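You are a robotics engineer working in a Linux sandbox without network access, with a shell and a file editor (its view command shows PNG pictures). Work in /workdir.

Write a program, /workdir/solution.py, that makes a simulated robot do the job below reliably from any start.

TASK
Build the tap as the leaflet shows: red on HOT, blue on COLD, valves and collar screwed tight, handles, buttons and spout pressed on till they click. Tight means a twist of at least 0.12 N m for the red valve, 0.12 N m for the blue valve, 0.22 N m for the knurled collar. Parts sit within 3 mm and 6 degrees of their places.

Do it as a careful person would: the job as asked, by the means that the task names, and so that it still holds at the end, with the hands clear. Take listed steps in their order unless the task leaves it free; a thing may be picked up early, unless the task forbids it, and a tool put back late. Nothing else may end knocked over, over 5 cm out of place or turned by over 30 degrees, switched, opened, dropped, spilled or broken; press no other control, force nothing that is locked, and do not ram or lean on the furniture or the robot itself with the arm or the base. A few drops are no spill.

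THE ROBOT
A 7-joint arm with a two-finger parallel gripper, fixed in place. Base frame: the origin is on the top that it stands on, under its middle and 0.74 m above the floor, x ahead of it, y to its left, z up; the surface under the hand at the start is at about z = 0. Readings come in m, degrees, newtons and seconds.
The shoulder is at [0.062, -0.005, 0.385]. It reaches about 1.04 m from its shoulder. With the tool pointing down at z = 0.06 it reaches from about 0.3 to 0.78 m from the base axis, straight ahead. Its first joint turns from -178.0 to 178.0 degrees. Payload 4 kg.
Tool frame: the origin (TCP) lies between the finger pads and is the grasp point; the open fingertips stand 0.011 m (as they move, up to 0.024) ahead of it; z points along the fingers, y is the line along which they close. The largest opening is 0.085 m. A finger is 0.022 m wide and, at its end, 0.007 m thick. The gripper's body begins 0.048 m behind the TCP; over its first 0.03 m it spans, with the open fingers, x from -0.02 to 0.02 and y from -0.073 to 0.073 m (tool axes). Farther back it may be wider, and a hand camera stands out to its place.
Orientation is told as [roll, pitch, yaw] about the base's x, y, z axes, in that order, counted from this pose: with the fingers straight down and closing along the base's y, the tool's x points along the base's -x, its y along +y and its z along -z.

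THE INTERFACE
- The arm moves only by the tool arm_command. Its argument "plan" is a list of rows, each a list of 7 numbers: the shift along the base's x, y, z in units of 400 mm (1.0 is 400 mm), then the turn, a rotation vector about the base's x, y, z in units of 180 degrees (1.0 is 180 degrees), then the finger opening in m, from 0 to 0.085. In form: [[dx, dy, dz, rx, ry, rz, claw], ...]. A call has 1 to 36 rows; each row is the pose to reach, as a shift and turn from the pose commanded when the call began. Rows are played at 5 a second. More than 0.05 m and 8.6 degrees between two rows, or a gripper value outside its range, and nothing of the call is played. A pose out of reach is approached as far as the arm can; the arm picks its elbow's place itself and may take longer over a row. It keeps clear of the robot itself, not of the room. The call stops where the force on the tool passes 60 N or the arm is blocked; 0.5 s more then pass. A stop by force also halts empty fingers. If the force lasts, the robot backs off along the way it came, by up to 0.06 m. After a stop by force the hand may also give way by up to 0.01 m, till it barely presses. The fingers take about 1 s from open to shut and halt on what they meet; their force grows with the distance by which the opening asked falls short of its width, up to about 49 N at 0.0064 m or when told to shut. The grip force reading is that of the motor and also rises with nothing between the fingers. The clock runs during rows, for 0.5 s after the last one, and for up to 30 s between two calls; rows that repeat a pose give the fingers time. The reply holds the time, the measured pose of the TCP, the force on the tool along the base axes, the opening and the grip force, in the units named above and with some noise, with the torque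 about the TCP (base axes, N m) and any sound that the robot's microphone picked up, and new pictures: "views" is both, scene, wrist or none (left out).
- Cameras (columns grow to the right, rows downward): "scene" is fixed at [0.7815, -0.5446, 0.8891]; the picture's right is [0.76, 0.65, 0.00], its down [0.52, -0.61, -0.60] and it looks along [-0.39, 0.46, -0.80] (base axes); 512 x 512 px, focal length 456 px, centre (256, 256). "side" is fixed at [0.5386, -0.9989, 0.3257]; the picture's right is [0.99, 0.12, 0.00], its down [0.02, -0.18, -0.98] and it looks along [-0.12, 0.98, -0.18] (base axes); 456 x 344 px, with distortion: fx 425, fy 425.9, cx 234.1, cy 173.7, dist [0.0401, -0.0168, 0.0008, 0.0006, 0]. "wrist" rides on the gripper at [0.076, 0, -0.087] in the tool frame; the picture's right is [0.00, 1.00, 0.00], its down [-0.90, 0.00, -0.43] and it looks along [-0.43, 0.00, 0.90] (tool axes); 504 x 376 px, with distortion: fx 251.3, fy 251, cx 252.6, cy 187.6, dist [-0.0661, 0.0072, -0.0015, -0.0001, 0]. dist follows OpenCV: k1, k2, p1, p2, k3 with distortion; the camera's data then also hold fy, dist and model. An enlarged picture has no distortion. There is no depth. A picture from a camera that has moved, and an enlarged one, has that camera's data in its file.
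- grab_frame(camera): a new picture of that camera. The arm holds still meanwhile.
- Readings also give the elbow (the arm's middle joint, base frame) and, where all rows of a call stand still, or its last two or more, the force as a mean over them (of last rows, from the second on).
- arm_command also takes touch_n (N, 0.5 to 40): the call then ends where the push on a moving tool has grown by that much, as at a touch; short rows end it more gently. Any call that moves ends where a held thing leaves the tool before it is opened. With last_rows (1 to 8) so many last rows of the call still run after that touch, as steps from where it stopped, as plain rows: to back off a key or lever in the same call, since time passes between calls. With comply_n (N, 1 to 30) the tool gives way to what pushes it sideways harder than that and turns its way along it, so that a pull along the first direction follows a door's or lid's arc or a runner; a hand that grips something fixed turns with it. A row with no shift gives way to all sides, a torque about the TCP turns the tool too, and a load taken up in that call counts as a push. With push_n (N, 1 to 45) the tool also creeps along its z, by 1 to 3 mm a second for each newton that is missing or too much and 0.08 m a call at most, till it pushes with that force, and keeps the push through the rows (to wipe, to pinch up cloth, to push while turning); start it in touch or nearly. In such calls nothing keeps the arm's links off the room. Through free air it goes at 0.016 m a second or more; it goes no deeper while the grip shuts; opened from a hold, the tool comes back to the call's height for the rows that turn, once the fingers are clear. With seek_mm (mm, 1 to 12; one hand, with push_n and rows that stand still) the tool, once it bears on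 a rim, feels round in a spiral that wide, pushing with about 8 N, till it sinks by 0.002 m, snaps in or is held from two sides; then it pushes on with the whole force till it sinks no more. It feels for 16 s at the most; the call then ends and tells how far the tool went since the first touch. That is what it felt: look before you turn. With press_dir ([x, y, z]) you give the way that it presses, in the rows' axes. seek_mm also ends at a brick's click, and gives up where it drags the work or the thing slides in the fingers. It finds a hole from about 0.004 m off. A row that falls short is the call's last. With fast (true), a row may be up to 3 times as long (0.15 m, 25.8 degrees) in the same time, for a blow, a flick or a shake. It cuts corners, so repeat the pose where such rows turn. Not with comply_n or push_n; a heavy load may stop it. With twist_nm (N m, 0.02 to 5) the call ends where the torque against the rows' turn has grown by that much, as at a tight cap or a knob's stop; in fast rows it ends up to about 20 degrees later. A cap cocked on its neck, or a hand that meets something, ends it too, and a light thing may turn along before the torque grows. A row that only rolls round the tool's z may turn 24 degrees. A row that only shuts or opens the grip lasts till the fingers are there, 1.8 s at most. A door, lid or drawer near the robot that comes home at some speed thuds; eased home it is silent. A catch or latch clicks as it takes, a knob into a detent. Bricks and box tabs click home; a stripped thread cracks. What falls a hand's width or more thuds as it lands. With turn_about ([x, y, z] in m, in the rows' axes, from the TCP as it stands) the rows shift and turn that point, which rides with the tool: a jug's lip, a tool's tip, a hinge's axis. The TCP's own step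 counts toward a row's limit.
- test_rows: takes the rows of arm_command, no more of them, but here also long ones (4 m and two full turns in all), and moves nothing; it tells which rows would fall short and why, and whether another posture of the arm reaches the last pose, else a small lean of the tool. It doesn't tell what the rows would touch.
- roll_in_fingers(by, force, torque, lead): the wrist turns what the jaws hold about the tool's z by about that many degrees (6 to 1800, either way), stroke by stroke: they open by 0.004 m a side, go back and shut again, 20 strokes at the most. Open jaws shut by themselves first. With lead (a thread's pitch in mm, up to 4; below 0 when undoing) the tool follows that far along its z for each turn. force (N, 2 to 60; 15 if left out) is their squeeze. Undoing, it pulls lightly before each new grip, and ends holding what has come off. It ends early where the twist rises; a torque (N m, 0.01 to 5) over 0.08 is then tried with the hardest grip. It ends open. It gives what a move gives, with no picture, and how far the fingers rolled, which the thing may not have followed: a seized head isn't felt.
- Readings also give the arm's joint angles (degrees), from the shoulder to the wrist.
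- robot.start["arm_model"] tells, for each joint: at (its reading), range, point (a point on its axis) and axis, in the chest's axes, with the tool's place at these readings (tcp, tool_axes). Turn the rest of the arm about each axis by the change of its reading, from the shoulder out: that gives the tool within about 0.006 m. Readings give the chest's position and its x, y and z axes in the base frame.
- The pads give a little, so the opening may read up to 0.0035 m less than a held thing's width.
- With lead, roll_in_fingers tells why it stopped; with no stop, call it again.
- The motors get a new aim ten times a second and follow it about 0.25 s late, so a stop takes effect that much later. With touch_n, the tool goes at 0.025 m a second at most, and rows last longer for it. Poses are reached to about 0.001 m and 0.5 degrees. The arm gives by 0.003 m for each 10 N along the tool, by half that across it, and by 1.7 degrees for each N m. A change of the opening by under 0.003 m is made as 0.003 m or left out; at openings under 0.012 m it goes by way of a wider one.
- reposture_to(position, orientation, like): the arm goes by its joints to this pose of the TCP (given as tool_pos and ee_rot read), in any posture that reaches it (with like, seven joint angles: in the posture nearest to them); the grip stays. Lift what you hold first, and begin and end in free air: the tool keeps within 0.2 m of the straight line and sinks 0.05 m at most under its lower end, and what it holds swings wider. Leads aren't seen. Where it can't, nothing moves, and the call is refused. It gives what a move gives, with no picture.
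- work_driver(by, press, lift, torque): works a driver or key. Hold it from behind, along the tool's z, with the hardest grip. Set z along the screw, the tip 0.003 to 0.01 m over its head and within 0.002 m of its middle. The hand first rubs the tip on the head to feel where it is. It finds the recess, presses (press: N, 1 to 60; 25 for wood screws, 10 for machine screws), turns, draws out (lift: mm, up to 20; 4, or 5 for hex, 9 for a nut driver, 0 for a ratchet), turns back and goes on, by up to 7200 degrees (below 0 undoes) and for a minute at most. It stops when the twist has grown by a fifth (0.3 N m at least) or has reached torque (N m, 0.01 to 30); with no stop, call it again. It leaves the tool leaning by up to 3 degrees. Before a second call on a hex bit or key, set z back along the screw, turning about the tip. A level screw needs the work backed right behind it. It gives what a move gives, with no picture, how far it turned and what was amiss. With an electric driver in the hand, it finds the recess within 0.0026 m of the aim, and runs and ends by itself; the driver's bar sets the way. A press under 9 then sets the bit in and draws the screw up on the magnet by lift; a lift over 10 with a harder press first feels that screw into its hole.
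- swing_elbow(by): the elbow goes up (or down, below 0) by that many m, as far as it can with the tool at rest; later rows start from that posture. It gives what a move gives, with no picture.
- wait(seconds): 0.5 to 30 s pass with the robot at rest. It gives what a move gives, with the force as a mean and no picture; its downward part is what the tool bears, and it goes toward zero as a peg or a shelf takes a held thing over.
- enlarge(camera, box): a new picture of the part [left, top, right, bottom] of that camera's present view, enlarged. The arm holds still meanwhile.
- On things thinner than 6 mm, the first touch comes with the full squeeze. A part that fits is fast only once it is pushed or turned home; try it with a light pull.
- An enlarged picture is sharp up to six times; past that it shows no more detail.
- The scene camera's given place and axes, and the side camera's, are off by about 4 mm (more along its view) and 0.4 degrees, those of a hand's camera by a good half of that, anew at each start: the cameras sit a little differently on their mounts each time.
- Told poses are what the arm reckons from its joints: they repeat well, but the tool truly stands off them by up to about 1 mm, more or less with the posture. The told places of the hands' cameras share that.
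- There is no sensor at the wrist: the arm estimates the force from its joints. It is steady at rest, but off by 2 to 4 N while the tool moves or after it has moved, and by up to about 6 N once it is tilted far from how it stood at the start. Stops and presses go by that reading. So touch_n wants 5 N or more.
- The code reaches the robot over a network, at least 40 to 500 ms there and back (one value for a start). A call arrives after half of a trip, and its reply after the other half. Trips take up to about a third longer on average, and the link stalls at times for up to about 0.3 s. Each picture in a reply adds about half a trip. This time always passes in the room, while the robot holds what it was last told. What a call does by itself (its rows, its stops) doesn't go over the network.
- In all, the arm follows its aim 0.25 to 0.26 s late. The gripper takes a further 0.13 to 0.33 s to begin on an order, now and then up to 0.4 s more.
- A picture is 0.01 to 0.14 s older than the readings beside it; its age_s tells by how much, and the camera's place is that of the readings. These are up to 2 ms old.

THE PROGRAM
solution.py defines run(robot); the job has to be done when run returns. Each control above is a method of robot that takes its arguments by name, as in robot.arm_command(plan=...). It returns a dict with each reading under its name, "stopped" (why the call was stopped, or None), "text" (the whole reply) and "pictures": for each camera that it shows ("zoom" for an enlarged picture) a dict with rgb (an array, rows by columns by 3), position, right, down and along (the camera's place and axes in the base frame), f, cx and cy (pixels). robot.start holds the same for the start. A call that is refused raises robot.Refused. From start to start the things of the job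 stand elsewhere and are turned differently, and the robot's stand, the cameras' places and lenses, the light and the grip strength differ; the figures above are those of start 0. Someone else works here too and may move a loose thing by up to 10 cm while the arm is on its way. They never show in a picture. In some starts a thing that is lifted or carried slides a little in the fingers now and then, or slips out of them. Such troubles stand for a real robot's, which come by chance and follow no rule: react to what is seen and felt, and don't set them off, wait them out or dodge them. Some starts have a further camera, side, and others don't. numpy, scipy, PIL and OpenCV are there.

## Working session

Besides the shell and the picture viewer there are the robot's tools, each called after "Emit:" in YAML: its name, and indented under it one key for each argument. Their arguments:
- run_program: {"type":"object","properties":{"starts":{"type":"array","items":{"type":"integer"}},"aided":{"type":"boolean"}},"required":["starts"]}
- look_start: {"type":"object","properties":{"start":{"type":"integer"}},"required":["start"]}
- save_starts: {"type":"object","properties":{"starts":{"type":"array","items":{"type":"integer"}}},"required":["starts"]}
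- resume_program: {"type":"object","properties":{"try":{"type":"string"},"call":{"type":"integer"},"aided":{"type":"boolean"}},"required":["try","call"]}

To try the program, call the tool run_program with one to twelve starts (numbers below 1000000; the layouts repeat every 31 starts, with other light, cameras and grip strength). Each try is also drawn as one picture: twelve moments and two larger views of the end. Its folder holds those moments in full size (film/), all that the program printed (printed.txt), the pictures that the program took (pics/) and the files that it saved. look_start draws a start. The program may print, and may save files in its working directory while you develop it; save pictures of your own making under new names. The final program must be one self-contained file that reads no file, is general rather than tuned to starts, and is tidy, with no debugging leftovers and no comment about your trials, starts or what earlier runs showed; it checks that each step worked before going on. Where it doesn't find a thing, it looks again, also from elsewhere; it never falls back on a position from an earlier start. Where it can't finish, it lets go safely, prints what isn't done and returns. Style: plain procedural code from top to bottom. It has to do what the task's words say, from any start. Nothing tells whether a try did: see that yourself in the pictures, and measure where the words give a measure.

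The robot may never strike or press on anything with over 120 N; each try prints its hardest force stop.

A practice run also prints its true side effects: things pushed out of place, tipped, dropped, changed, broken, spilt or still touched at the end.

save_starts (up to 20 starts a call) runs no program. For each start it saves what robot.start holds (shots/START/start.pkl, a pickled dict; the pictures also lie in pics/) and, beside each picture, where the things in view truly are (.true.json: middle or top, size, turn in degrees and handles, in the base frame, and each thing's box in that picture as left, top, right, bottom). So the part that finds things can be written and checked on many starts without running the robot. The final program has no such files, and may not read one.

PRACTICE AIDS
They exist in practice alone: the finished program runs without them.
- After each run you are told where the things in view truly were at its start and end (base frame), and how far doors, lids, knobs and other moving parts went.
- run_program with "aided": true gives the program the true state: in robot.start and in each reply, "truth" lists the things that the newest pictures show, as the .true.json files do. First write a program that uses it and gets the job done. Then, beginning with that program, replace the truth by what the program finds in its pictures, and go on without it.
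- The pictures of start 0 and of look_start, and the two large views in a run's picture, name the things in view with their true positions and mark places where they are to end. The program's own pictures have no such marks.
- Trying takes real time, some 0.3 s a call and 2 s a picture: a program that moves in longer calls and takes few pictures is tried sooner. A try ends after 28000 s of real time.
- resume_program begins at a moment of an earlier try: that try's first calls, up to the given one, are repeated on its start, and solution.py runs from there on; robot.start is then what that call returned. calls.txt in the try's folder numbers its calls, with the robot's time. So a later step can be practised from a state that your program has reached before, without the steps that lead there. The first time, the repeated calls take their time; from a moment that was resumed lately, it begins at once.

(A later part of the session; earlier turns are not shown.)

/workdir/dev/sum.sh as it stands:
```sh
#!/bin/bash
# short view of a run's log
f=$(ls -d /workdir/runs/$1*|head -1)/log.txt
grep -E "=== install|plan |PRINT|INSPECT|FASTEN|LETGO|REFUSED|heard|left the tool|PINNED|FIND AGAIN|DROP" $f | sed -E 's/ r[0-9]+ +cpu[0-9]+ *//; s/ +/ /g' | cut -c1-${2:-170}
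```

View /workdir/runs/037_start10/film.png

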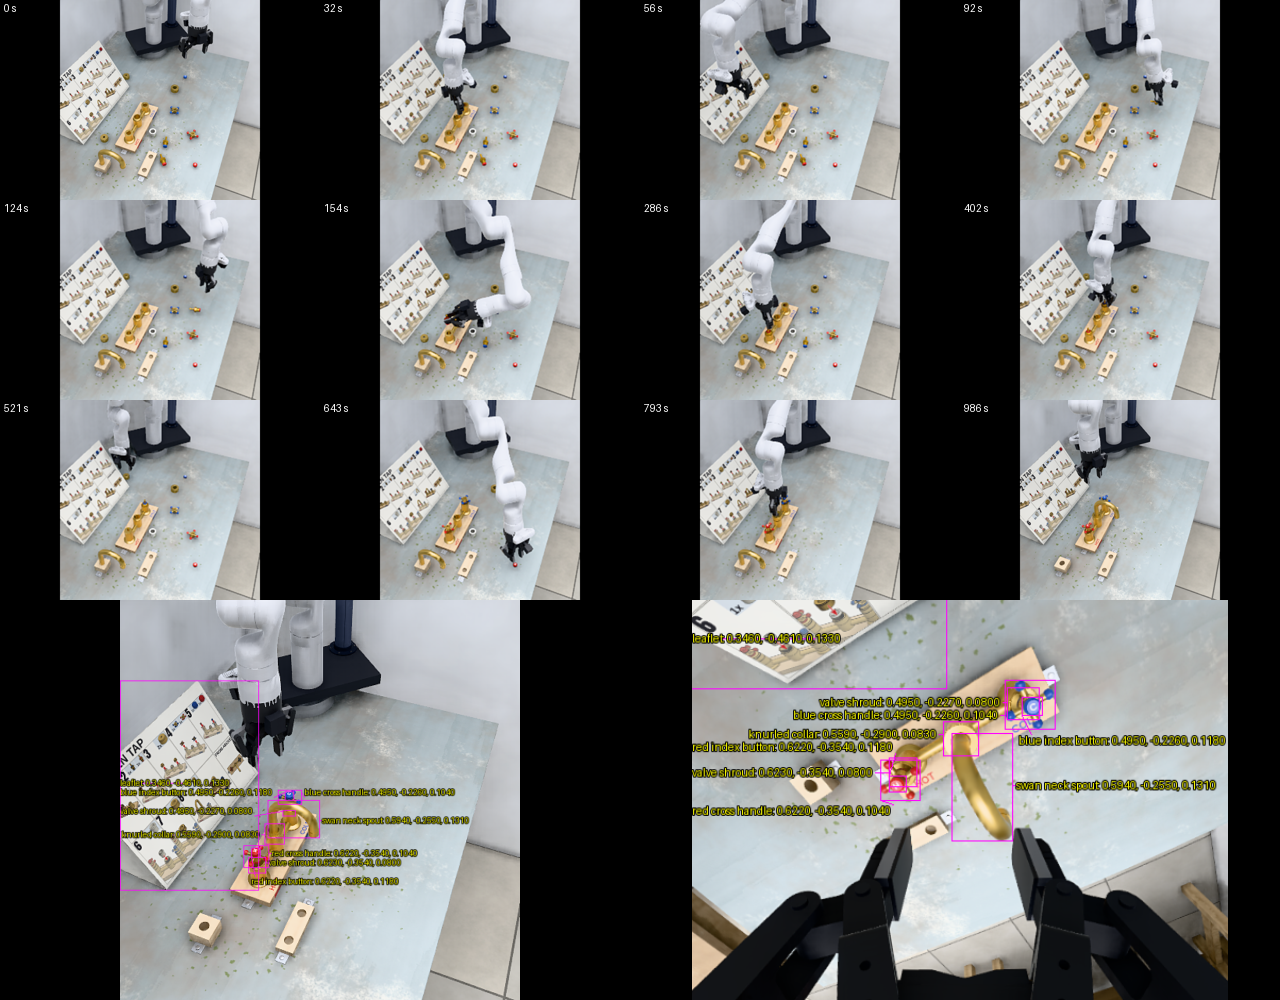

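Emit:
run_program:
  starts: [31,32,33,34,35,36,37,38,39,40,41,42]
  aided: true

```text
start 31: the program ran to its end; ended at 1132 s after 454 calls; force stops 0; side effects: none; picture: runs/038_start31/film.png
truly, at the start (base frame, m): valve shroud middle [0.418, -0.153, 0.01], turned -159.0 degrees; valve shroud middle [0.288, -0.113, 0.01], turned -117.0 degrees; white spout liner middle [0.334, -0.201, 0.016], turned -24.0 degrees; red valve middle [0.366, 0.033, 0.012], turned -64.0 degrees; red cross handle middle [0.722, -0.199, 0.011], turned 116.0 degrees; red index button middle [0.493, 0.077, 0.008], turned -177.0 degrees; blue valve middle [0.319, 0.221, 0.012], turned 71.0 degrees; blue cross handle middle [0.528, -0.276, 0.011], turned 23.0 degrees; blue index button middle [0.61, -0.218, 0.008], turned -176.0 degrees; knurled collar middle [0.63, -0.271, 0.012], turned -135.0 degrees; swan neck spout middle [0.323, 0.111, 0.081], turned -45.0 degrees; leaflet middle [0.738, 0.111, 0.133], turned -33.0 degrees
truly, at the end (base frame, m): valve shroud middle [0.439, 0.0, 0.08], turned -136.0 degrees; valve shroud middle [0.566, -0.127, 0.08], turned -92.0 degrees; white spout liner middle [0.502, -0.063, 0.075], turned 3.0 degrees; red valve middle [0.438, 0.0, 0.078], turned -120.0 degrees; red cross handle middle [0.438, 0.0, 0.104], turned 135.0 degrees; red index button middle [0.438, 0.0, 0.118], turned 135.0 degrees; blue valve middle [0.566, -0.127, 0.078], turned -180.0 degrees; blue cross handle middle [0.566, -0.127, 0.104], turned 45.0 degrees; blue index button middle [0.566, -0.127, 0.118], turned -45.0 degrees; knurled collar middle [0.502, -0.064, 0.083], turned -157.0 degrees; swan neck spout middle [0.467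, -0.099, 0.131], turned -45.0 degrees; leaflet middle [0.738, 0.111, 0.133], turned -33.0 degrees
red valve on HOT: the held thing left the tool; the commanded pose is now the measured one
red valve on HOT: it slipped out of the fingers
The tap is built.
real 1316

start 32: the program ran to its end; ended at 1250 s after 499 calls; force stops 0; side effects: none; picture: runs/038_start32/film.png
truly, at the start (base frame, m): valve shroud middle [0.612, 0.256, 0.01], turned 6.0 degrees; valve shroud middle [0.255, 0.379, 0.01], turned -46.0 degrees; white spout liner middle [0.728, 0.17, 0.016], turned -52.0 degrees; red valve middle [0.399, 0.375, 0.013], turned -76.0 degrees; red cross handle middle [0.554, 0.387, 0.011], turned -115.0 degrees; red index button middle [0.297, 0.241, 0.008], turned 153.0 degrees; blue valve middle [0.485, 0.23, 0.012], turned -89.0 degrees; blue cross handle middle [0.568, 0.174, 0.011], turned -105.0 degrees; blue index button middle [0.595, 0.092, 0.008], turned 26.0 degrees; knurled collar middle [0.366, 0.191, 0.012], turned -8.0 degrees; swan neck spout middle [0.15, 0.307, 0.081], turned 0.0 degrees; leaflet middle [0.465, 0.588, 0.133], turned 2.0 degrees
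truly, at the end (base frame, m): valve shroud middle [0.311, 0.31, 0.08], turned 66.0 degrees; valve shroud middle [0.49, 0.311, 0.08], turned -45.0 degrees; white spout liner middle [0.4, 0.31, 0.075], turned -73.0 degrees; red valve middle [0.31, 0.31, 0.078], turned -164.0 degrees; red cross handle middle [0.31, 0.31, 0.104], turned -90.0 degrees; red index button middle [0.31, 0.31, 0.118], turned -178.0 degrees; blue valve middle [0.49, 0.31, 0.078], turned 180.0 degrees; blue cross handle middle [0.49, 0.31, 0.104], turned -90.0 degrees; blue index button middle [0.49, 0.31, 0.118], turned -1.0 degrees; knurled collar middle [0.4, 0.31, 0.083], turned 15.0 degrees; swan neck spout middle [0.4, 0.26, 0.131], turned 0.0 degrees; leaflet middle [0.465, 0.588, 0.133], turned 2.0 degrees
blue button on COLD: the fingers did not close on it
blue button on COLD: it is not where it was
spout: it is not where it was
The tap is built.
real 1336

start 33: the program ran to its end; ended at 996 s after 417 calls; force stops 0; side effects: none; picture: runs/038_start33/film.png
truly, at the start (base frame, m): valve shroud middle [0.7, 0.107, 0.01], turned 97.0 degrees; valve shroud middle [0.498, -0.183, 0.01], turned -170.0 degrees; white spout liner middle [0.386, 0.066, 0.016], turned -62.0 degrees; red valve middle [0.543, -0.238, 0.012], turned -87.0 degrees; red cross handle middle [0.74, 0.192, 0.011], turned -132.0 degrees; red index button middle [0.609, 0.249, 0.008], turned -55.0 degrees; blue valve middle [0.526, -0.017, 0.012], turned -66.0 degrees; blue cross handle middle [0.797, 0.028, 0.011], turned 121.0 degrees; blue index button middle [0.567, -0.088, 0.008], turned -7.0 degrees; knurled collar middle [0.707, 0.303, 0.012], turned 105.0 degrees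; swan neck spout middle [0.278, -0.137, 0.081], turned 45.0 degrees; leaflet middle [0.317, 0.24, 0.133], turned 45.0 degrees
truly, at the end (base frame, m): valve shroud middle [0.389, -0.022, 0.08], turned 147.0 degrees; valve shroud middle [0.516, 0.107, 0.08], turned -120.0 degrees; white spout liner middle [0.453, 0.043, 0.076], turned -70.0 degrees; red valve middle [0.389, -0.021, 0.078], turned -23.0 degrees; red cross handle middle [0.389, -0.021, 0.104], turned -135.0 degrees; red index button middle [0.389, -0.021, 0.118], turned -137.0 degrees; blue valve middle [0.516, 0.106, 0.078], turned -164.0 degrees; blue cross handle middle [0.516, 0.106, 0.104], turned 135.0 degrees; blue index button middle [0.516, 0.106, 0.118], turned 44.0 degrees; knurled collar middle [0.453, 0.043, 0.083], turned 135.0 degrees; swan neck spout middle [0.488, 0.007, 0.131], turned 44.0 degrees; leaflet middle [0.317, 0.24, 0.133], turned 45.0 degrees
shroud on COLD: stopped in row 3: the held thing left the tool; the commanded pose is now the measured one
shroud on COLD: it slipped out of the fingers
The tap is built.
real 1085

start 34: the program ran to its end; ended at 567 s after 179 calls; force stops 0; side effects: none; picture: runs/038_start34/film.png
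truly, at the start (base frame, m): valve shroud middle [0.65, 0.143, 0.01], turned -94.0 degrees; valve shroud middle [0.93, 0.114, 0.01], turned -148.0 degrees; white spout liner middle [0.524, 0.276, 0.016], turned 42.0 degrees; red valve middle [0.613, -0.178, 0.012], turned 103.0 degrees; red cross handle middle [0.593, 0.334, 0.011], turned 58.0 degrees; red index button middle [0.682, 0.333, 0.008], turned 125.0 degrees; blue valve middle [0.377, 0.077, 0.012], turned -35.0 degrees; blue cross handle middle [0.464, 0.222, 0.011], turned 8.0 degrees; blue index button middle [0.729, 0.253, 0.008], turned -79.0 degrees; knurled collar middle [0.638, 0.396, 0.012], turned -142.0 degrees; swan neck spout middle [0.349, -0.066, 0.081], turned 45.0 degrees; leaflet middle [0.29, 0.314, 0.133], turned 44.0 degrees
truly, at the end (base frame, m): valve shroud middle [0.65, 0.143, 0.01], turned -94.0 degrees; valve shroud middle [0.459, 0.05, 0.08], turned 159.0 degrees; white spout liner middle [0.524, 0.276, 0.016], turned 42.0 degrees; red valve middle [0.46, 0.049, 0.078], turned -149.0 degrees; red cross handle middle [0.593, 0.334, 0.011], turned 58.0 degrees; red index button middle [0.682, 0.333, 0.008], turned 125.0 degrees; blue valve middle [0.587, 0.177, 0.078], turned 0.0 degrees; blue cross handle middle [0.464, 0.222, 0.011], turned 8.0 degrees; blue index button middle [0.729, 0.253, 0.008], turned -79.0 degrees; knurled collar middle [0.638, 0.396, 0.012], turned -142.0 degrees; swan neck spout middle [0.349, -0.066, 0.081], turned 45.0 degrees; leaflet middle [0.29, 0.314, 0.133], turned 44.0 degrees
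shroud on HOT: it sits differently in the fingers
shroud on HOT: there is no clear way for the arm
shroud on HOT: there is no clear way for the arm
shroud on HOT: there is no clear way for the arm
shroud on HOT: there is no clear way for the arm
shroud on HOT: there is no clear way for the arm
shroud on HOT: there is no clear way for the arm
shroud on HOT: there is no clear way for the arm
shroud on HOT: there is no clear way for the arm
shroud on HOT: there is no clear way for the arm
Not done: shroud on HOT, shroud on COLD, red handle on HOT, blue handle on COLD, red button on HOT, blue button on COLD, liner, collar, spout
real 683

start 35: the program ran to its end; ended at 1026 s after 416 calls; force stops 0; side effects: none; picture: runs/038_start35/film.png
truly, at the start (base frame, m): valve shroud middle [0.816, 0.265, 0.01], turned 31.0 degrees; valve shroud middle [0.653, 0.102, 0.01], turned -90.0 degrees; white spout liner middle [0.652, 0.184, 0.016], turned 130.0 degrees; red valve middle [0.427, 0.281, 0.012], turned -57.0 degrees; red cross handle middle [0.419, -0.047, 0.011], turned 30.0 degrees; red index button middle [0.335, 0.053, 0.008], turned 81.0 degrees; blue valve middle [0.296, 0.317, 0.012], turned 145.0 degrees; blue cross handle middle [0.672, -0.022, 0.011], turned 94.0 degrees; blue index button middle [0.73, 0.159, 0.008], turned -39.0 degrees; knurled collar middle [0.727, 0.382, 0.012], turned 113.0 degrees; swan neck spout middle [0.15, 0.207, 0.081], turned 0.0 degrees
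truly, at the end (base frame, m): valve shroud middle [0.31, 0.21, 0.08], turned -35.0 degrees; valve shroud middle [0.49, 0.209, 0.08], turned -56.0 degrees; white spout liner middle [0.4, 0.21, 0.075], turned 108.0 degrees; red cross handle middle [0.31, 0.21, 0.104], turned 90.0 degrees; red index button middle [0.31, 0.21, 0.118], turned -178.0 degrees; blue valve middle [0.49, 0.21, 0.078], turned 62.0 degrees; blue cross handle middle [0.49, 0.21, 0.104], turned 90.0 degrees; blue index button middle [0.49, 0.21, 0.118], turned 1.0 degrees; knurled collar middle [0.4, 0.21, 0.083], turned 75.0 degrees; swan neck spout middle [0.4, 0.16, 0.131], turned 0.0 degrees; leaflet middle [0.336, 0.513, 0.133], turned 15.0 degrees
red valve on HOT: the fingers did not close on it
red valve on HOT: it is not where it was
The tap is built.
real 1188

start 36: the program ran to its end; ended at 1067 s after 435 calls; force stops 0; side effects: none; picture: runs/038_start36/film.png
truly, at the start (base frame, m): valve shroud middle [0.166, -0.25, 0.01], turned 155.0 degrees; valve shroud middle [0.408, -0.26, 0.01], turned 135.0 degrees; white spout liner middle [0.651, 0.12, 0.016], turned -89.0 degrees; red valve middle [0.372, -0.04, 0.012], turned 16.0 degrees; red cross handle middle [0.344, -0.148, 0.011], turned -39.0 degrees; red index button middle [0.411, 0.103, 0.008], turned 65.0 degrees; blue valve middle [0.533, 0.33, 0.012], turned 111.0 degrees; blue cross handle middle [0.288, 0.124, 0.011], turned 101.0 degrees; blue index button middle [0.346, 0.078, 0.008], turned 149.0 degrees; knurled collar middle [0.585, -0.038, 0.012], turned 162.0 degrees; swan neck spout middle [0.677, 0.243, 0.081], turned -135.0 degrees
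truly, at the end (base frame, m): valve shroud middle [0.566, 0.127, 0.08], turned -156.0 degrees; valve shroud middle [0.439, 0.0, 0.08], turned 125.0 degrees; white spout liner middle [0.502, 0.064, 0.076], turned -73.0 degrees; red valve middle [0.566, 0.127, 0.078], turned 62.0 degrees; red cross handle middle [0.566, 0.127, 0.104], turned -45.0 degrees; red index button middle [0.566, 0.127, 0.118], turned 44.0 degrees; blue valve middle [0.438, 0.0, 0.078], turned 150.0 degrees; blue cross handle middle [0.438, 0.0, 0.104], turned 45.0 degrees; blue index button middle [0.438, 0.0, 0.118], turned -134.0 degrees; knurled collar middle [0.502, 0.064, 0.083], turned 172.0 degrees; swan neck spout middle [0.466, 0.098, 0.131], turned -134.0 degrees; leaflet middle [0.72, -0.164, 0.133], turned -131.0 degrees
shroud on HOT: it is not where it was
spout: it is not where it was
The tap is built.
real 1246

start 37: the program ran to its end; ended at 981 s after 392 calls; force stops 0; side effects: none; picture: runs/038_start37/film.png
truly, at the start (base frame, m): valve shroud middle [0.373, -0.09, 0.01], turned -167.0 degrees; valve shroud middle [0.58, -0.112, 0.01], turned 49.0 degrees; white spout liner middle [0.662, -0.07, 0.016], turned -16.0 degrees; red valve middle [0.492, -0.329, 0.012], turned -121.0 degrees; red cross handle middle [0.666, -0.165, 0.011], turned 133.0 degrees; red index button middle [0.587, -0.348, 0.008], turned -145.0 degrees; blue valve middle [0.835, -0.114, 0.012], turned 130.0 degrees; blue cross handle middle [0.56, 0.048, 0.011], turned 69.0 degrees; blue index button middle [0.299, 0.159, 0.008], turned 12.0 degrees; knurled collar middle [0.364, -0.183, 0.012], turned -51.0 degrees; swan neck spout middle [0.738, -0.394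, 0.081], turned 135.0 degrees
truly, at the end (base frame, m): valve shroud middle [0.496, -0.155, 0.08], turned -137.0 degrees; valve shroud middle [0.623, -0.283, 0.08], turned 90.0 degrees; white spout liner middle [0.559, -0.219, 0.076], turned -35.0 degrees; red valve middle [0.622, -0.283, 0.078], turned 16.0 degrees; red cross handle middle [0.622, -0.283, 0.104], turned 135.0 degrees; red index button middle [0.622, -0.283, 0.118], turned 134.0 degrees; blue valve middle [0.495, -0.156, 0.078], turned -179.0 degrees; blue cross handle middle [0.495, -0.156, 0.104], turned 45.0 degrees; blue index button middle [0.495, -0.156, 0.118], turned 135.0 degrees; knurled collar middle [0.559, -0.219, 0.083], turned -15.0 degrees; swan neck spout middle [0.594, -0.184, 0.131], turned 135.0 degrees; leaflet middle [0.34, -0.448, 0.133], turned 147.0 degrees
The tap is built.
real 1048

start 38: the program ran to its end; ended at 967 s after 384 calls; force stops 0; side effects: none; picture: runs/038_start38/film.png
truly, at the start (base frame, m): valve shroud middle [0.69, -0.048, 0.01], turned -91.0 degrees; valve shroud middle [0.633, 0.245, 0.01], turned -11.0 degrees; white spout liner middle [0.583, 0.29, 0.016], turned 73.0 degrees; red valve middle [0.637, -0.105, 0.012], turned -145.0 degrees; red cross handle middle [0.655, 0.131, 0.011], turned 140.0 degrees; red index button middle [0.532, 0.25, 0.008], turned 44.0 degrees; blue valve middle [0.38, -0.238, 0.012], turned -12.0 degrees; blue cross handle middle [0.722, 0.39, 0.011], turned 2.0 degrees; blue index button middle [0.636, -0.024, 0.008], turned 161.0 degrees; knurled collar middle [0.594, 0.068, 0.012], turned 69.0 degrees; swan neck spout middle [0.313, -0.101, 0.081], turned 45.0 degrees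; leaflet middle [0.328, 0.34, 0.133], turned 32.0 degrees
truly, at the end (base frame, m): valve shroud middle [0.425, 0.014, 0.08], turned -31.0 degrees; valve shroud middle [0.552, 0.142, 0.08], turned -51.0 degrees; white spout liner middle [0.488, 0.078, 0.075], turned 63.0 degrees; red valve middle [0.424, 0.014, 0.078], turned -179.0 degrees; red cross handle middle [0.424, 0.014, 0.104], turned 135.0 degrees; red index button middle [0.424, 0.014, 0.118], turned 43.0 degrees; blue valve middle [0.551, 0.142, 0.078], turned 150.0 degrees; blue cross handle middle [0.551, 0.142, 0.104], turned -45.0 degrees; blue index button middle [0.551, 0.142, 0.118], turned 44.0 degrees; knurled collar middle [0.488, 0.078, 0.083], turned 91.0 degrees; swan neck spout middle [0.523, 0.043, 0.131], turned 45.0 degrees; leaflet middle [0.328, 0.34, 0.133], turned 32.0 degrees
The tap is built.
real 1017

start 39: the program ran to its end; ended at 1080 s after 445 calls; force stops 0; side effects: none; picture: runs/038_start39/film.png
truly, at the start (base frame, m): valve shroud middle [0.607, 0.04, 0.01], turned 16.0 degrees; valve shroud middle [0.554, -0.051, 0.01], turned 54.0 degrees; white spout liner middle [0.699, 0.276, 0.016], turned 98.0 degrees; red valve middle [0.718, 0.147, 0.012], turned -108.0 degrees; red cross handle middle [0.368, -0.048, 0.011], turned -144.0 degrees; red index button middle [0.487, 0.23, 0.008], turned 78.0 degrees; blue valve middle [0.482, 0.338, 0.012], turned -117.0 degrees; blue cross handle middle [0.384, 0.191, 0.011], turned 83.0 degrees; blue index button middle [0.497, 0.148, 0.008], turned 46.0 degrees; knurled collar middle [0.531, 0.199, 0.012], turned -133.0 degrees; swan neck spout middle [0.747, 0.313, 0.081],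 turned -135.0 degrees
truly, at the end (base frame, m): valve shroud middle [0.51, 0.071, 0.08], turned 23.0 degrees; valve shroud middle [0.637, 0.199, 0.08], turned 65.0 degrees; white spout liner middle [0.573, 0.135, 0.076], turned 75.0 degrees; red valve middle [0.636, 0.198, 0.078], turned 150.0 degrees; red cross handle middle [0.636, 0.198, 0.104], turned 135.0 degrees; red index button middle [0.636, 0.198, 0.118], turned 45.0 degrees; blue valve middle [0.509, 0.071, 0.078], turned 168.0 degrees; blue cross handle middle [0.509, 0.071, 0.104], turned 45.0 degrees; blue index button middle [0.509, 0.071, 0.118], turned -135.0 degrees; knurled collar middle [0.573, 0.134, 0.083], turned -137.0 degrees; swan neck spout middle [0.537, 0.169, 0.131], turned -134.0 degrees; leaflet middle [0.832, -0.041, 0.133], turned -136.0 degrees
blue valve on COLD: it is not home
shroud on COLD: stopped in row 3: the held thing left the tool; the commanded pose is now the measured one
shroud on COLD: it slipped out of the fingers
The tap is built.
real 1155

start 40: the program ran to its end; ended at 1035 s after 405 calls; force stops 0; side effects: none; picture: runs/038_start40/film.png
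truly, at the start (base frame, m): valve shroud middle [0.833, -0.137, 0.01], turned -23.0 degrees; valve shroud middle [0.462, -0.22, 0.01], turned 141.0 degrees; white spout liner middle [0.386, 0.232, 0.016], turned 152.0 degrees; red valve middle [0.452, 0.09, 0.012], turned -152.0 degrees; red cross handle middle [0.495, -0.438, 0.011], turned 17.0 degrees; red index button middle [0.656, -0.265, 0.008], turned 95.0 degrees; blue valve middle [0.442, -0.148, 0.012], turned 41.0 degrees; blue cross handle middle [0.751, -0.366, 0.011], turned 79.0 degrees; blue index button middle [0.542, -0.21, 0.008], turned -55.0 degrees; knurled collar middle [0.318, -0.17, 0.012], turned 85.0 degrees; swan neck spout middle [0.323, 0.111, 0.081], turned -45.0 degrees
truly, at the end (base frame, m): valve shroud middle [0.439, -0.001, 0.08], turned 68.0 degrees; valve shroud middle [0.566, -0.128, 0.08], turned 166.0 degrees; red valve middle [0.438, 0.0, 0.078], turned 150.0 degrees; red cross handle middle [0.438, 0.0, 0.104], turned 45.0 degrees; red index button middle [0.438, 0.0, 0.118], turned 137.0 degrees; blue valve middle [0.566, -0.127, 0.078], turned 120.0 degrees; blue cross handle middle [0.566, -0.127, 0.104], turned 135.0 degrees; blue index button middle [0.566, -0.127, 0.118], turned -43.0 degrees; knurled collar middle [0.502, -0.064, 0.083], turned 112.0 degrees; swan neck spout middle [0.467, -0.099, 0.131], turned -45.0 degrees; leaflet middle [0.719, 0.138, 0.133], turned -41.0 degrees
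The tap is built.
real 1148

start 41: the program ran to its end; ended at 949 s after 405 calls; force stops 0; side effects: none; picture: runs/038_start41/film.png
truly, at the start (base frame, m): valve shroud middle [0.201, -0.229, 0.01], turned -110.0 degrees; valve shroud middle [0.563, -0.458, 0.01], turned -59.0 degrees; white spout liner middle [0.629, -0.242, 0.016], turned -103.0 degrees; red valve middle [0.774, -0.255, 0.012], turned -94.0 degrees; red cross handle middle [0.71, -0.073, 0.011], turned 41.0 degrees; red index button middle [0.852, -0.136, 0.008], turned -54.0 degrees; blue valve middle [0.695, -0.205, 0.012], turned -121.0 degrees; blue cross handle middle [0.541, -0.087, 0.011], turned -74.0 degrees; blue index button middle [0.337, 0.077, 0.008], turned -81.0 degrees; knurled collar middle [0.402, -0.02, 0.012], turned 98.0 degrees; swan neck spout middle [0.738, -0.465, 0.081], turned 135.0 degrees; leaflet middle [0.346, -0.461, 0.133], turned 131.0 degrees
truly, at the end (base frame, m): valve shroud middle [0.495, -0.226, 0.08], turned -58.0 degrees; valve shroud middle [0.622, -0.354, 0.08], turned -52.0 degrees; white spout liner middle [0.559, -0.29, 0.076], turned -110.0 degrees; red valve middle [0.622, -0.354, 0.078], turned -30.0 degrees; red cross handle middle [0.622, -0.354, 0.104], turned -45.0 degrees; red index button middle [0.622, -0.354, 0.118], turned -43.0 degrees; blue valve middle [0.495, -0.226, 0.078], turned 30.0 degrees; blue cross handle middle [0.495, -0.226, 0.104], turned -135.0 degrees; blue index button middle [0.495, -0.226, 0.118], turned 133.0 degrees; knurled collar middle [0.559, -0.29, 0.083], turned 59.0 degrees; swan neck spout middle [0.594, -0.255, 0.131], turned 135.0 degrees; leaflet middle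 [0.346, -0.461, 0.133], turned 131.0 degrees
The tap is built.
real 1067

start 42: the program ran to its end; ended at 1011 s after 439 calls; force stops 0; side effects: none; picture: runs/038_start42/film.png
truly, at the start (base frame, m): valve shroud middle [0.543, 0.353, 0.01], turned -100.0 degrees; valve shroud middle [0.443, 0.245, 0.01], turned 32.0 degrees; white spout liner middle [0.327, -0.116, 0.016], turned -67.0 degrees; red valve middle [0.262, 0.069, 0.012], turned -176.0 degrees; red cross handle middle [0.693, 0.312, 0.011], turned 153.0 degrees; red index button middle [0.715, 0.174, 0.008], turned -55.0 degrees; blue valve middle [0.659, 0.077, 0.012], turned 35.0 degrees; blue cross handle middle [0.891, 0.431, 0.011], turned 20.0 degrees; blue index button middle [0.56, 0.083, 0.008], turned -107.0 degrees; knurled collar middle [0.859, 0.229, 0.012], turned 13.0 degrees; swan neck spout middle [0.349, 0.005, 0.081], turned 45.0 degrees; leaflet middle [0.292, 0.368, 0.133], turned 54.0 degrees
truly, at the end (base frame, m): valve shroud middle [0.46, 0.12, 0.08], turned -91.0 degrees; valve shroud middle [0.587, 0.248, 0.08], turned 45.0 degrees; white spout liner middle [0.524, 0.184, 0.076], turned -50.0 degrees; red valve middle [0.46, 0.12, 0.078], turned 31.0 degrees; red cross handle middle [0.46, 0.12, 0.104], turned 135.0 degrees; red index button middle [0.46, 0.12, 0.118], turned 46.0 degrees; blue valve middle [0.587, 0.247, 0.078], turned 16.0 degrees; blue cross handle middle [0.587, 0.247, 0.104], turned 45.0 degrees; blue index button middle [0.587, 0.247, 0.118], turned 47.0 degrees; knurled collar middle [0.523, 0.184, 0.083], turned 57.0 degrees; swan neck spout middle [0.558, 0.148, 0.131], turned 45.0 degrees; leaflet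 middle [0.292, 0.368, 0.133], turned 54.0 degrees
red valve on HOT: the held thing left the tool; the commanded pose is now the measured one
red valve on HOT: it slipped out of the fingers
red valve on HOT: it is not where it was
blue handle on COLD: it is not where it was
The tap is built.
real 1209
```

```bash
cd /workdir; dev/sum.sh 038_start34 200 | tail -22; ls runs/038_start34/*.pkl; grep -n "install shroud on HOT" runs/038_start34/log.txt; awk '/install shroud on HOT/{f=1} f' runs/038_start34/log.txt | cut -c1-220 | head -120
```

```text
[ 349 c122] PINNED blue valve on COLD (array([ -0.3, -151.4, 11.8]), '(9.2 -125.1 11.7 | yaw -19.8 tilt 89.8)') TRUE blue valve [ 0.5 -150.1 12.3] yaw -20 tilt 90
[ 349 c122] plan blue valve on COLD tool (-4.6 -163.5 27.5 | yaw 70.1 tilt 30.0) camup 0.50 width 0.0277 open 0.0437 J [-13. 71. 0. 52. -24. 78. 138.] 
[ 385 c139] LETGO blue valve on COLD (90.0 -0.1 54.2 | yaw -45.0 tilt 0.1)
[ 395 c145] INSPECT blue valve on COLD (90.0 -0.0 54.9 | yaw -45.2 tilt 0.3)
[ 511 c153] FASTEN blue valve on COLD True (90.0 -0.0 50.7 | yaw -45.2 tilt 0.3)
[ 514 c156] INSPECT blue valve on COLD (90.0 0.3 49.3 | yaw -44.6 tilt 0.2)
[ 514 c156] === install shroud on HOT
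[ 514 c156] plan shroud on HOT tool (284.1 -282.0 27.2 | yaw -40.8 tilt 30.0) camup 0.50 width 0.037 open 0.053 J [ 8. 82. 0. 25. 3. 43. -5.] 
[ 541 c167] REFUSED [ 29. 28. 0. 128. -116. -32. 48.] it found no way there; nothing moved
[ 550 c175] PRINT shroud on HOT: it sits differently in the fingers
[ 550 c175] PRINT shroud on HOT: there is no clear way for the arm
[ 550 c175] PRINT shroud on HOT: there is no clear way for the arm
[ 550 c175] PRINT shroud on HOT: there is no clear way for the arm
[ 550 c175] PRINT shroud on HOT: there is no clear way for the arm
[ 550 c175] PRINT shroud on HOT: there is no clear way for the arm
[ 550 c175] PRINT shroud on HOT: there is no clear way for the arm
[ 550 c175] PRINT shroud on HOT: there is no clear way for the arm
[ 550 c175] PRINT shroud on HOT: there is no clear way for the arm
[ 550 c175] PRINT shroud on HOT: there is no clear way for the arm
[ 563 c176] LETGO shroud on HOT (-91.0 -1.1 89.7 | yaw -104.9 tilt 0.7)
[ 566 c178] PRINT Not done: shroud on HOT, shroud on COLD, red handle on HOT, blue handle on COLD, red button on HOT, blue button on COLD, liner, collar, spout
[ 566 c178] PRINT real 683
runs/038_start34/state_00_c43.pkl
runs/038_start34/state_01_c99.pkl
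runs/038_start34/state_02_c156.pkl
runs/038_start34/state_end_c178.pkl
runs/038_start34/state_pin_c115.pkl
runs/038_start34/state_pin_c57.pkl
321:[ 514 c156 r621  cpu79 ] === install shroud on HOT
[ 514 c156 r621  cpu79 ] === install shroud on HOT
[ 514 c156 r622  cpu80 ]   plan shroud on HOT tool (284.1 -282.0 27.2 | yaw -40.8 tilt 30.0) camup 0.50 width 0.037 open 0.053 J [ 8. 82.  0. 25.  3. 43. -5.] 
[ 517 c157 r624  cpu80 ]    . arm_c 1 (90.1 -0.5 155.9 | yaw -106.0 tilt 0.3) w53.2 F [ 0.5  2.1 -1. ] J [ 29  49  20  82 -19  52 -64]  
[ 517 c157 r624  cpu80 ]     route 2 0.02
[ 518 c158 r625  cpu80 ]    . arm_c 1 (90.5 -0.6 195.6 | yaw -106.0 tilt 0.4) w53.2 F [ 0.5  1.  -0.3] J [ 30  46  21  80 -18  57 -66]  
[ 518 c158 r625  cpu80 ]     route 2 0.02
[ 522 c159 r627  cpu80 ]    . repos 0 (284.3 -281.5 82.0 | yaw -41.1 tilt 29.9) w53.2 F [0.5 0.6 0.4] J [ 8 82  1 25  1 43 -5]  
[ 523 c160 r628  cpu80 ]    . arm_c 1 (283.9 -282.2 82.9 | yaw -41.1 tilt 29.9) w53.2 F [-0.1  0.9  0.2] J [ 8 82  1 25  1 43 -5]  
[ 523 c160 r629  cpu80 ]       TRUE valve shroud [110.6 -68.1  10.3] yaw -139 tilt 0
[ 523 c160 r629  cpu80 ]       TRUE valve shroud [ 286.7 -287.7   10.3] yaw -193 tilt 0
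[ 523 c161 r629  cpu80 ]       look [2.6 0.3 0.4] [0.06 0.09 0.04]
[ 523 c161 r629  cpu81 ]       fit #82 c161 edges 0.79 moved [-0.4  0.   0.3] [-0.2 -0.2  0.9]
[ 523 c161 r629  cpu81 ]     like wrist shroud on HOT 0.79 (286.0 -288.7 -0.5 | yaw -60.9 tilt 0.3)
[ 526 c162 r631  cpu81 ]    . arm_c 1 (282.5 -284.7 58.4 | yaw -45.9 tilt 30.0) w53.2 F [0.  0.5 1. ] J [ 10  85   4  22   2  43 -12]  
[ 528 c163 r632  cpu81 ]    . arm_c 1 (282.5 -284.7 57.4 | yaw -45.9 tilt 30.0) w53.2 F [0.  1.1 1.3] J [ 10  85   4  22   2  43 -12]  
[ 530 c164 r633  cpu81 ]    . arm_c 6 (282.6 -284.5 27.0 | yaw -45.9 tilt 30.0) w53.2 F [0.7 2.4 1.1] J [ 10  89   4  20   2  42 -12] {'touch_n': 12} 
[ 532 c165 r634  cpu81 ]    . arm_c 1 (282.5 -284.2 27.3 | yaw -45.9 tilt 30.0) w36.7 F [0.5 2.4 1.5] J [ 10  89   4  20   2  42 -12]  
[ 534 c166 r636  cpu81 ]    . arm_c 3 (282.6 -284.3 83.3 | yaw -45.9 tilt 29.9) w36.7 F [ 2.   0.5 -2.6] J [ 10  83   4  23   2  44 -12]  
[ 534 c166 r639  cpu83 ]     route 2 0.02
[ 541 c167 r646  cpu83 ]    . repos 0 (322.3 -93.1 203.3 | yaw -73.1 tilt 45.8) w36.7 F [ 2.5  1.8 -0.6] J [ 19  55   2  75 -53   6  15]  
[ 541 c167 r647  cpu83 ]    REFUSED [  29.   28.    0.  128. -116.  -32.   48.] it found no way there; nothing moved
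[ 543 c168 r648  cpu83 ]    . arm_c 2 (280.2 -76.8 213.5 | yaw -79.5 tilt 45.1) w36.7 F [0.5 1.2 0.6] J [ 22  50   2  86 -56  -1  12]  
[ 544 c169 r649  cpu83 ]    . arm_c 2 (216.5 -62.9 215.1 | yaw -84.6 tilt 42.5) w36.7 F [1.6 1.5 0.1] J [ 29  44  10  97 -66  -4  13]  
[ 545 c170 r650  cpu83 ]    . arm_c 3 (132.8 -46.7 209.9 | yaw -88.3 tilt 38.2) w36.7 F [ 1.5  1.5 -0.9] J [ 48  42  34 108 -74   3   8]  
[ 547 c171 r652  cpu83 ]    . arm_c 3 (29.3 -24.0 204.1 | yaw -90.2 tilt 33.2) w36.7 F [0.9 1.  0.2] J [ 66  46  58 118 -63  15  -8]  
[ 549 c172 r654  cpu83 ]    . arm_c 4 (-90.3 6.6 203.8 | yaw -89.8 tilt 30.4) w36.7 F [-0.7  2.4 -0.9] J [ 77  49  74 129 -53  25 -15]  
[ 550 c173 r655  cpu83 ]    . arm_c 2 (-90.1 5.3 163.2 | yaw -90.0 tilt 30.2) w36.7 F [-0.4  1.5 -1.5] J [ 70  49  61 131 -61  15 -11]  
[ 550 c173 r656  cpu84 ]       TRUE valve shroud [110.6 -68.1  10.3] yaw -139 tilt 0
[ 550 c173 r656  cpu84 ]       TRUE valve shroud [-90.5  -1.  146.3] yaw 122 tilt 0
[ 550 c174 r656  cpu84 ]       look [ 2.3 -1.   0.4] [-0.01  0.06 -0.02]
[ 550 c174 r656  cpu84 ]   hold before [-8.9 -0.  26.9] [ 0.504 -0.002 -0.864]
[ 550 c174 r657  cpu84 ]       TRUE valve shroud [110.6 -68.1  10.3] yaw -139 tilt 0
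[ 550 c174 r657  cpu84 ]       TRUE valve shroud [-90.5  -1.  146.3] yaw 122 tilt 0
[ 550 c175 r657  cpu84 ]       look [ 2.  -1.   0.3] [ 0.01  0.07 -0.05]
[ 550 c175 r657  cpu84 ]       fit #84 c175 edges 0.69 moved [ 0.2 -1.6  0.2] [ 0.6 -0.1  0. ]
[ 550 c175 r657  cpu84 ]   hold [-7.8  0.9 27.3] [ 0.509  0.007 -0.861]
[ 550 c175 r657  cpu84 ]       fit #85 c174 edges 0.80 moved [-0.7 -0.1  0. ] [0. 0. 0.]
[ 550 c175 r657  cpu84 ] PRINT shroud on HOT: it sits differently in the fingers
[ 550 c175 r657  cpu84 ]     route None 0.02
[ 550 c175 r658  cpu84 ]     route None 0.01
[ 550 c175 r658  cpu84 ] PRINT shroud on HOT: there is no clear way for the arm
[ 550 c175 r658  cpu85 ]     route None 0.02
[ 550 c175 r658  cpu85 ]     route None 0.01
[ 550 c175 r658  cpu85 ] PRINT shroud on HOT: there is no clear way for the arm
[ 550 c175 r659  cpu86 ]     route None 0.02
[ 550 c175 r659  cpu86 ]     route None 0.01
[ 550 c175 r659  cpu86 ] PRINT shroud on HOT: there is no clear way for the arm
[ 550 c175 r660  cpu87 ]     route None 0.02
[ 550 c175 r661  cpu87 ]     route None 0.01
[ 550 c175 r661  cpu87 ] PRINT shroud on HOT: there is no clear way for the arm
[ 550 c175 r662  cpu88 ]     route None 0.02
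[ 550 c175 r662  cpu88 ]     route None 0.01
[ 550 c175 r662  cpu88 ] PRINT shroud on HOT: there is no clear way for the arm
[ 550 c175 r664  cpu89 ]     route None 0.02
[ 550 c175 r664  cpu89 ]     route None 0.01
[ 550 c175 r664  cpu89 ] PRINT shroud on HOT: there is no clear way for the arm
[ 550 c175 r665  cpu90 ]     route None 0.02
[ 550 c175 r666  cpu90 ]     route None 0.01
[ 550 c175 r666  cpu90 ] PRINT shroud on HOT: there is no clear way for the arm
[ 550 c175 r666  cpu91 ]     route None 0.02
[ 550 c175 r667  cpu91 ]     route None 0.01
[ 550 c175 r667  cpu91 ] PRINT shroud on HOT: there is no clear way for the arm
[ 550 c175 r667  cpu92 ]     route None 0.02
[ 550 c175 r668  cpu92 ]     route None 0.01
[ 550 c175 r668  cpu92 ] PRINT shroud on HOT: there is no clear way for the arm
[ 550 c175 r668  cpu92 ] === end shroud on HOT False
[ 550 c175 r669  cpu93 ]     route None 0.02
[ 550 c175 r670  cpu93 ]     route None 0.01
[ 563 c176 r681  cpu93 ]    . arm_c 17 (-90.3 5.9 117.2 | yaw -90.0 tilt 30.2) w36.7 F [-0.8  2.3 -1.1] J [ 57  48  40 131 -70  -1  -5] {'touch_n': 6} >> stopped in row 6: the force on the tool changed by as much as was 
[ 563 c176 r681  cpu93 ]   LETGO shroud on HOT (-91.0 -1.1 89.7 | yaw -104.9 tilt 0.7)
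[ 565 c177 r682  cpu93 ]    . arm_c 1 (-90.1 6.0 117.2 | yaw -90.0 tilt 30.2) w52.8 F [-0.9  2.5 -0.5] J [ 57  48  40 131 -70  -1  -5]  
[ 566 c178 r683  cpu93 ]    . arm_c 3 (-90.5 6.1 172.6 | yaw -90.0 tilt 30.1) w52.8 F [-0.1  0.2 -1.7] J [ 72  49  64 130 -60  18 -12]  
[ 566 c178 r683  cpu94 ] PRINT Not done: shroud on HOT, shroud on COLD, red handle on HOT, blue handle on COLD, red button on HOT, blue button on COLD, liner, collar, spout
[ 566 c178 r683  cpu94 ] PRINT real 683
```

View /workdir/runs/038_start34/film.png

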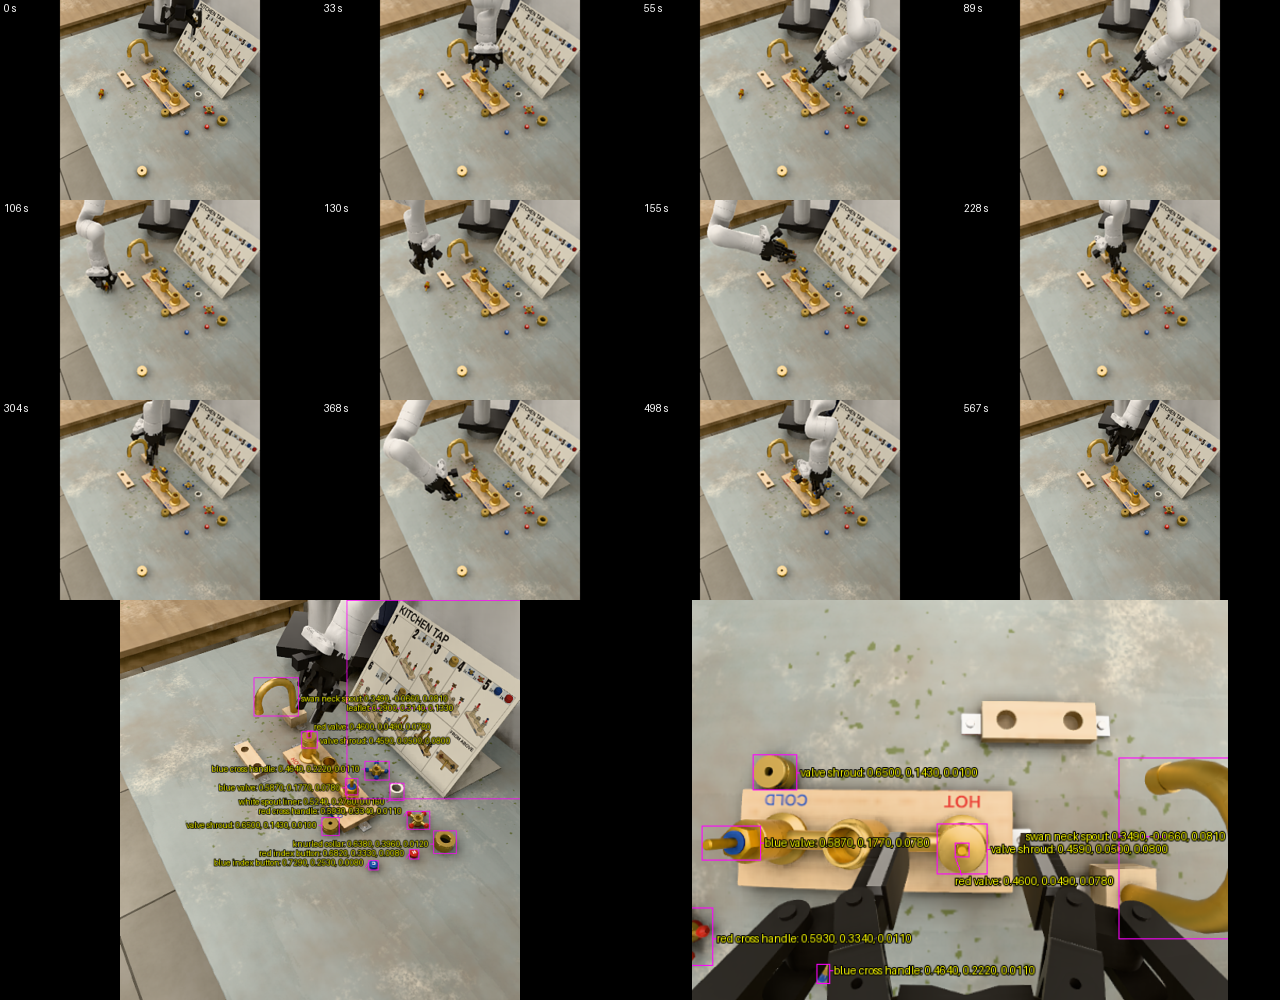

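```bash
cd /workdir && grep -B1 -H "REFUSED" runs/0[23]*/log.txt | grep -v "^--" | sed -E 's/ r[0-9]+ +cpu[0-9]+ *//; s/ +/ /g; s#runs/##; s#/log.txt##' | cut -c1-170; grep -c "repos" runs/03[278]*/log.txt | awk -F: '{s+=$2} END {print s}'
```

```text
025_start1-[ 99 c65 ] . arm_c 1 (-500.7 161.8 84.7 | yaw 106.3 tilt 16.9) w43.9 F [-0.6 0.4 1.8] J [103 59 -2 76 -6 61 4] 
025_start1:[ 99 c65 ] REFUSED [127. 58. 0. 86. 35. 54. 41.] it found no way there; nothing moved
025_start1-[ 290 c116] . repos 0 (-164.5 144.5 171.0 | yaw -14.3 tilt 0.3) w56.2 F [ 0.3 -0.5 -0.1] J [ 70 40 2 96 -2 44 -82] 
025_start1:[ 290 c116] REFUSED [109. 36. 0. 93. 0. 51. -49.] it found no way there; nothing moved
029_start7-[ 638 c286] . repos 0 (220.5 -175.7 177.1 | yaw -168.8 tilt 38.9) w18.7 F [-0.1 -0.7 0.2] J [ 1 52 0 85 -66 21 -70] 
029_start7:[ 638 c286] REFUSED [ 13. 45. 0. 94. -112. -6. -72.] it found no way there; nothing moved
033_start11-[ 666 c284] . repos 0 (174.3 -149.6 147.8 | yaw 53.4 tilt 35.7) w18.9 F [-0.1 -0.3 0. ] J [ 6 56 -2 80 -53 24 131] 
033_start11:[ 666 c284] REFUSED [ 12. 55. -1. 78. -95. -5. 118.] it found no way there; nothing moved
033_start11-[ 672 c289] . arm_c 2 (204.7 -251.1 202.8 | yaw -1.7 tilt 47.2) w18.9 F [1. 0.2 1.1] J [ 19 55 12 78 -84 3 100] 
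033_start11:[ 672 c289] REFUSED [ 17. 54. 0. 76. -137. -34. 106.] it found no way there; nothing moved
033_start11-[ 681 c295] . repos 0 (244.1 -234.7 218.0 | yaw -92.8 tilt 54.6) w18.9 F [ 1.7 0.2 -0.4] J [ 43 65 47 76 -98 9 23] 
033_start11:[ 681 c295] REFUSED [ 38. 59. 24. 73. -131. -26. 46.] it found no way there; nothing moved
038_start32-[ 761 c286] route 2 0.02
038_start32:[ 761 c286] REFUSED [ 21. 32. -21. 128. 100. -8. -38.] it found no way there; nothing moved
038_start32-[ 767 c291] . arm_c 1 (-52.0 26.2 185.5 | yaw 101.9 tilt 28.1) w18.9 F [ 0. -0.2 -1.6] J [ 9 36 -38 128 59 2 4] 
038_start32:[ 767 c291] REFUSED [ 39. 30. 0. 120. 149. -29. -78.] it found no way there; nothing moved
038_start34-[ 541 c167] . repos 0 (322.3 -93.1 203.3 | yaw -73.1 tilt 45.8) w36.7 F [ 2.5 1.8 -0.6] J [ 19 55 2 75 -53 6 15] 
038_start34:[ 541 c167] REFUSED [ 29. 28. 0. 128. -116. -32. 48.] it found no way there; nothing moved
955
```

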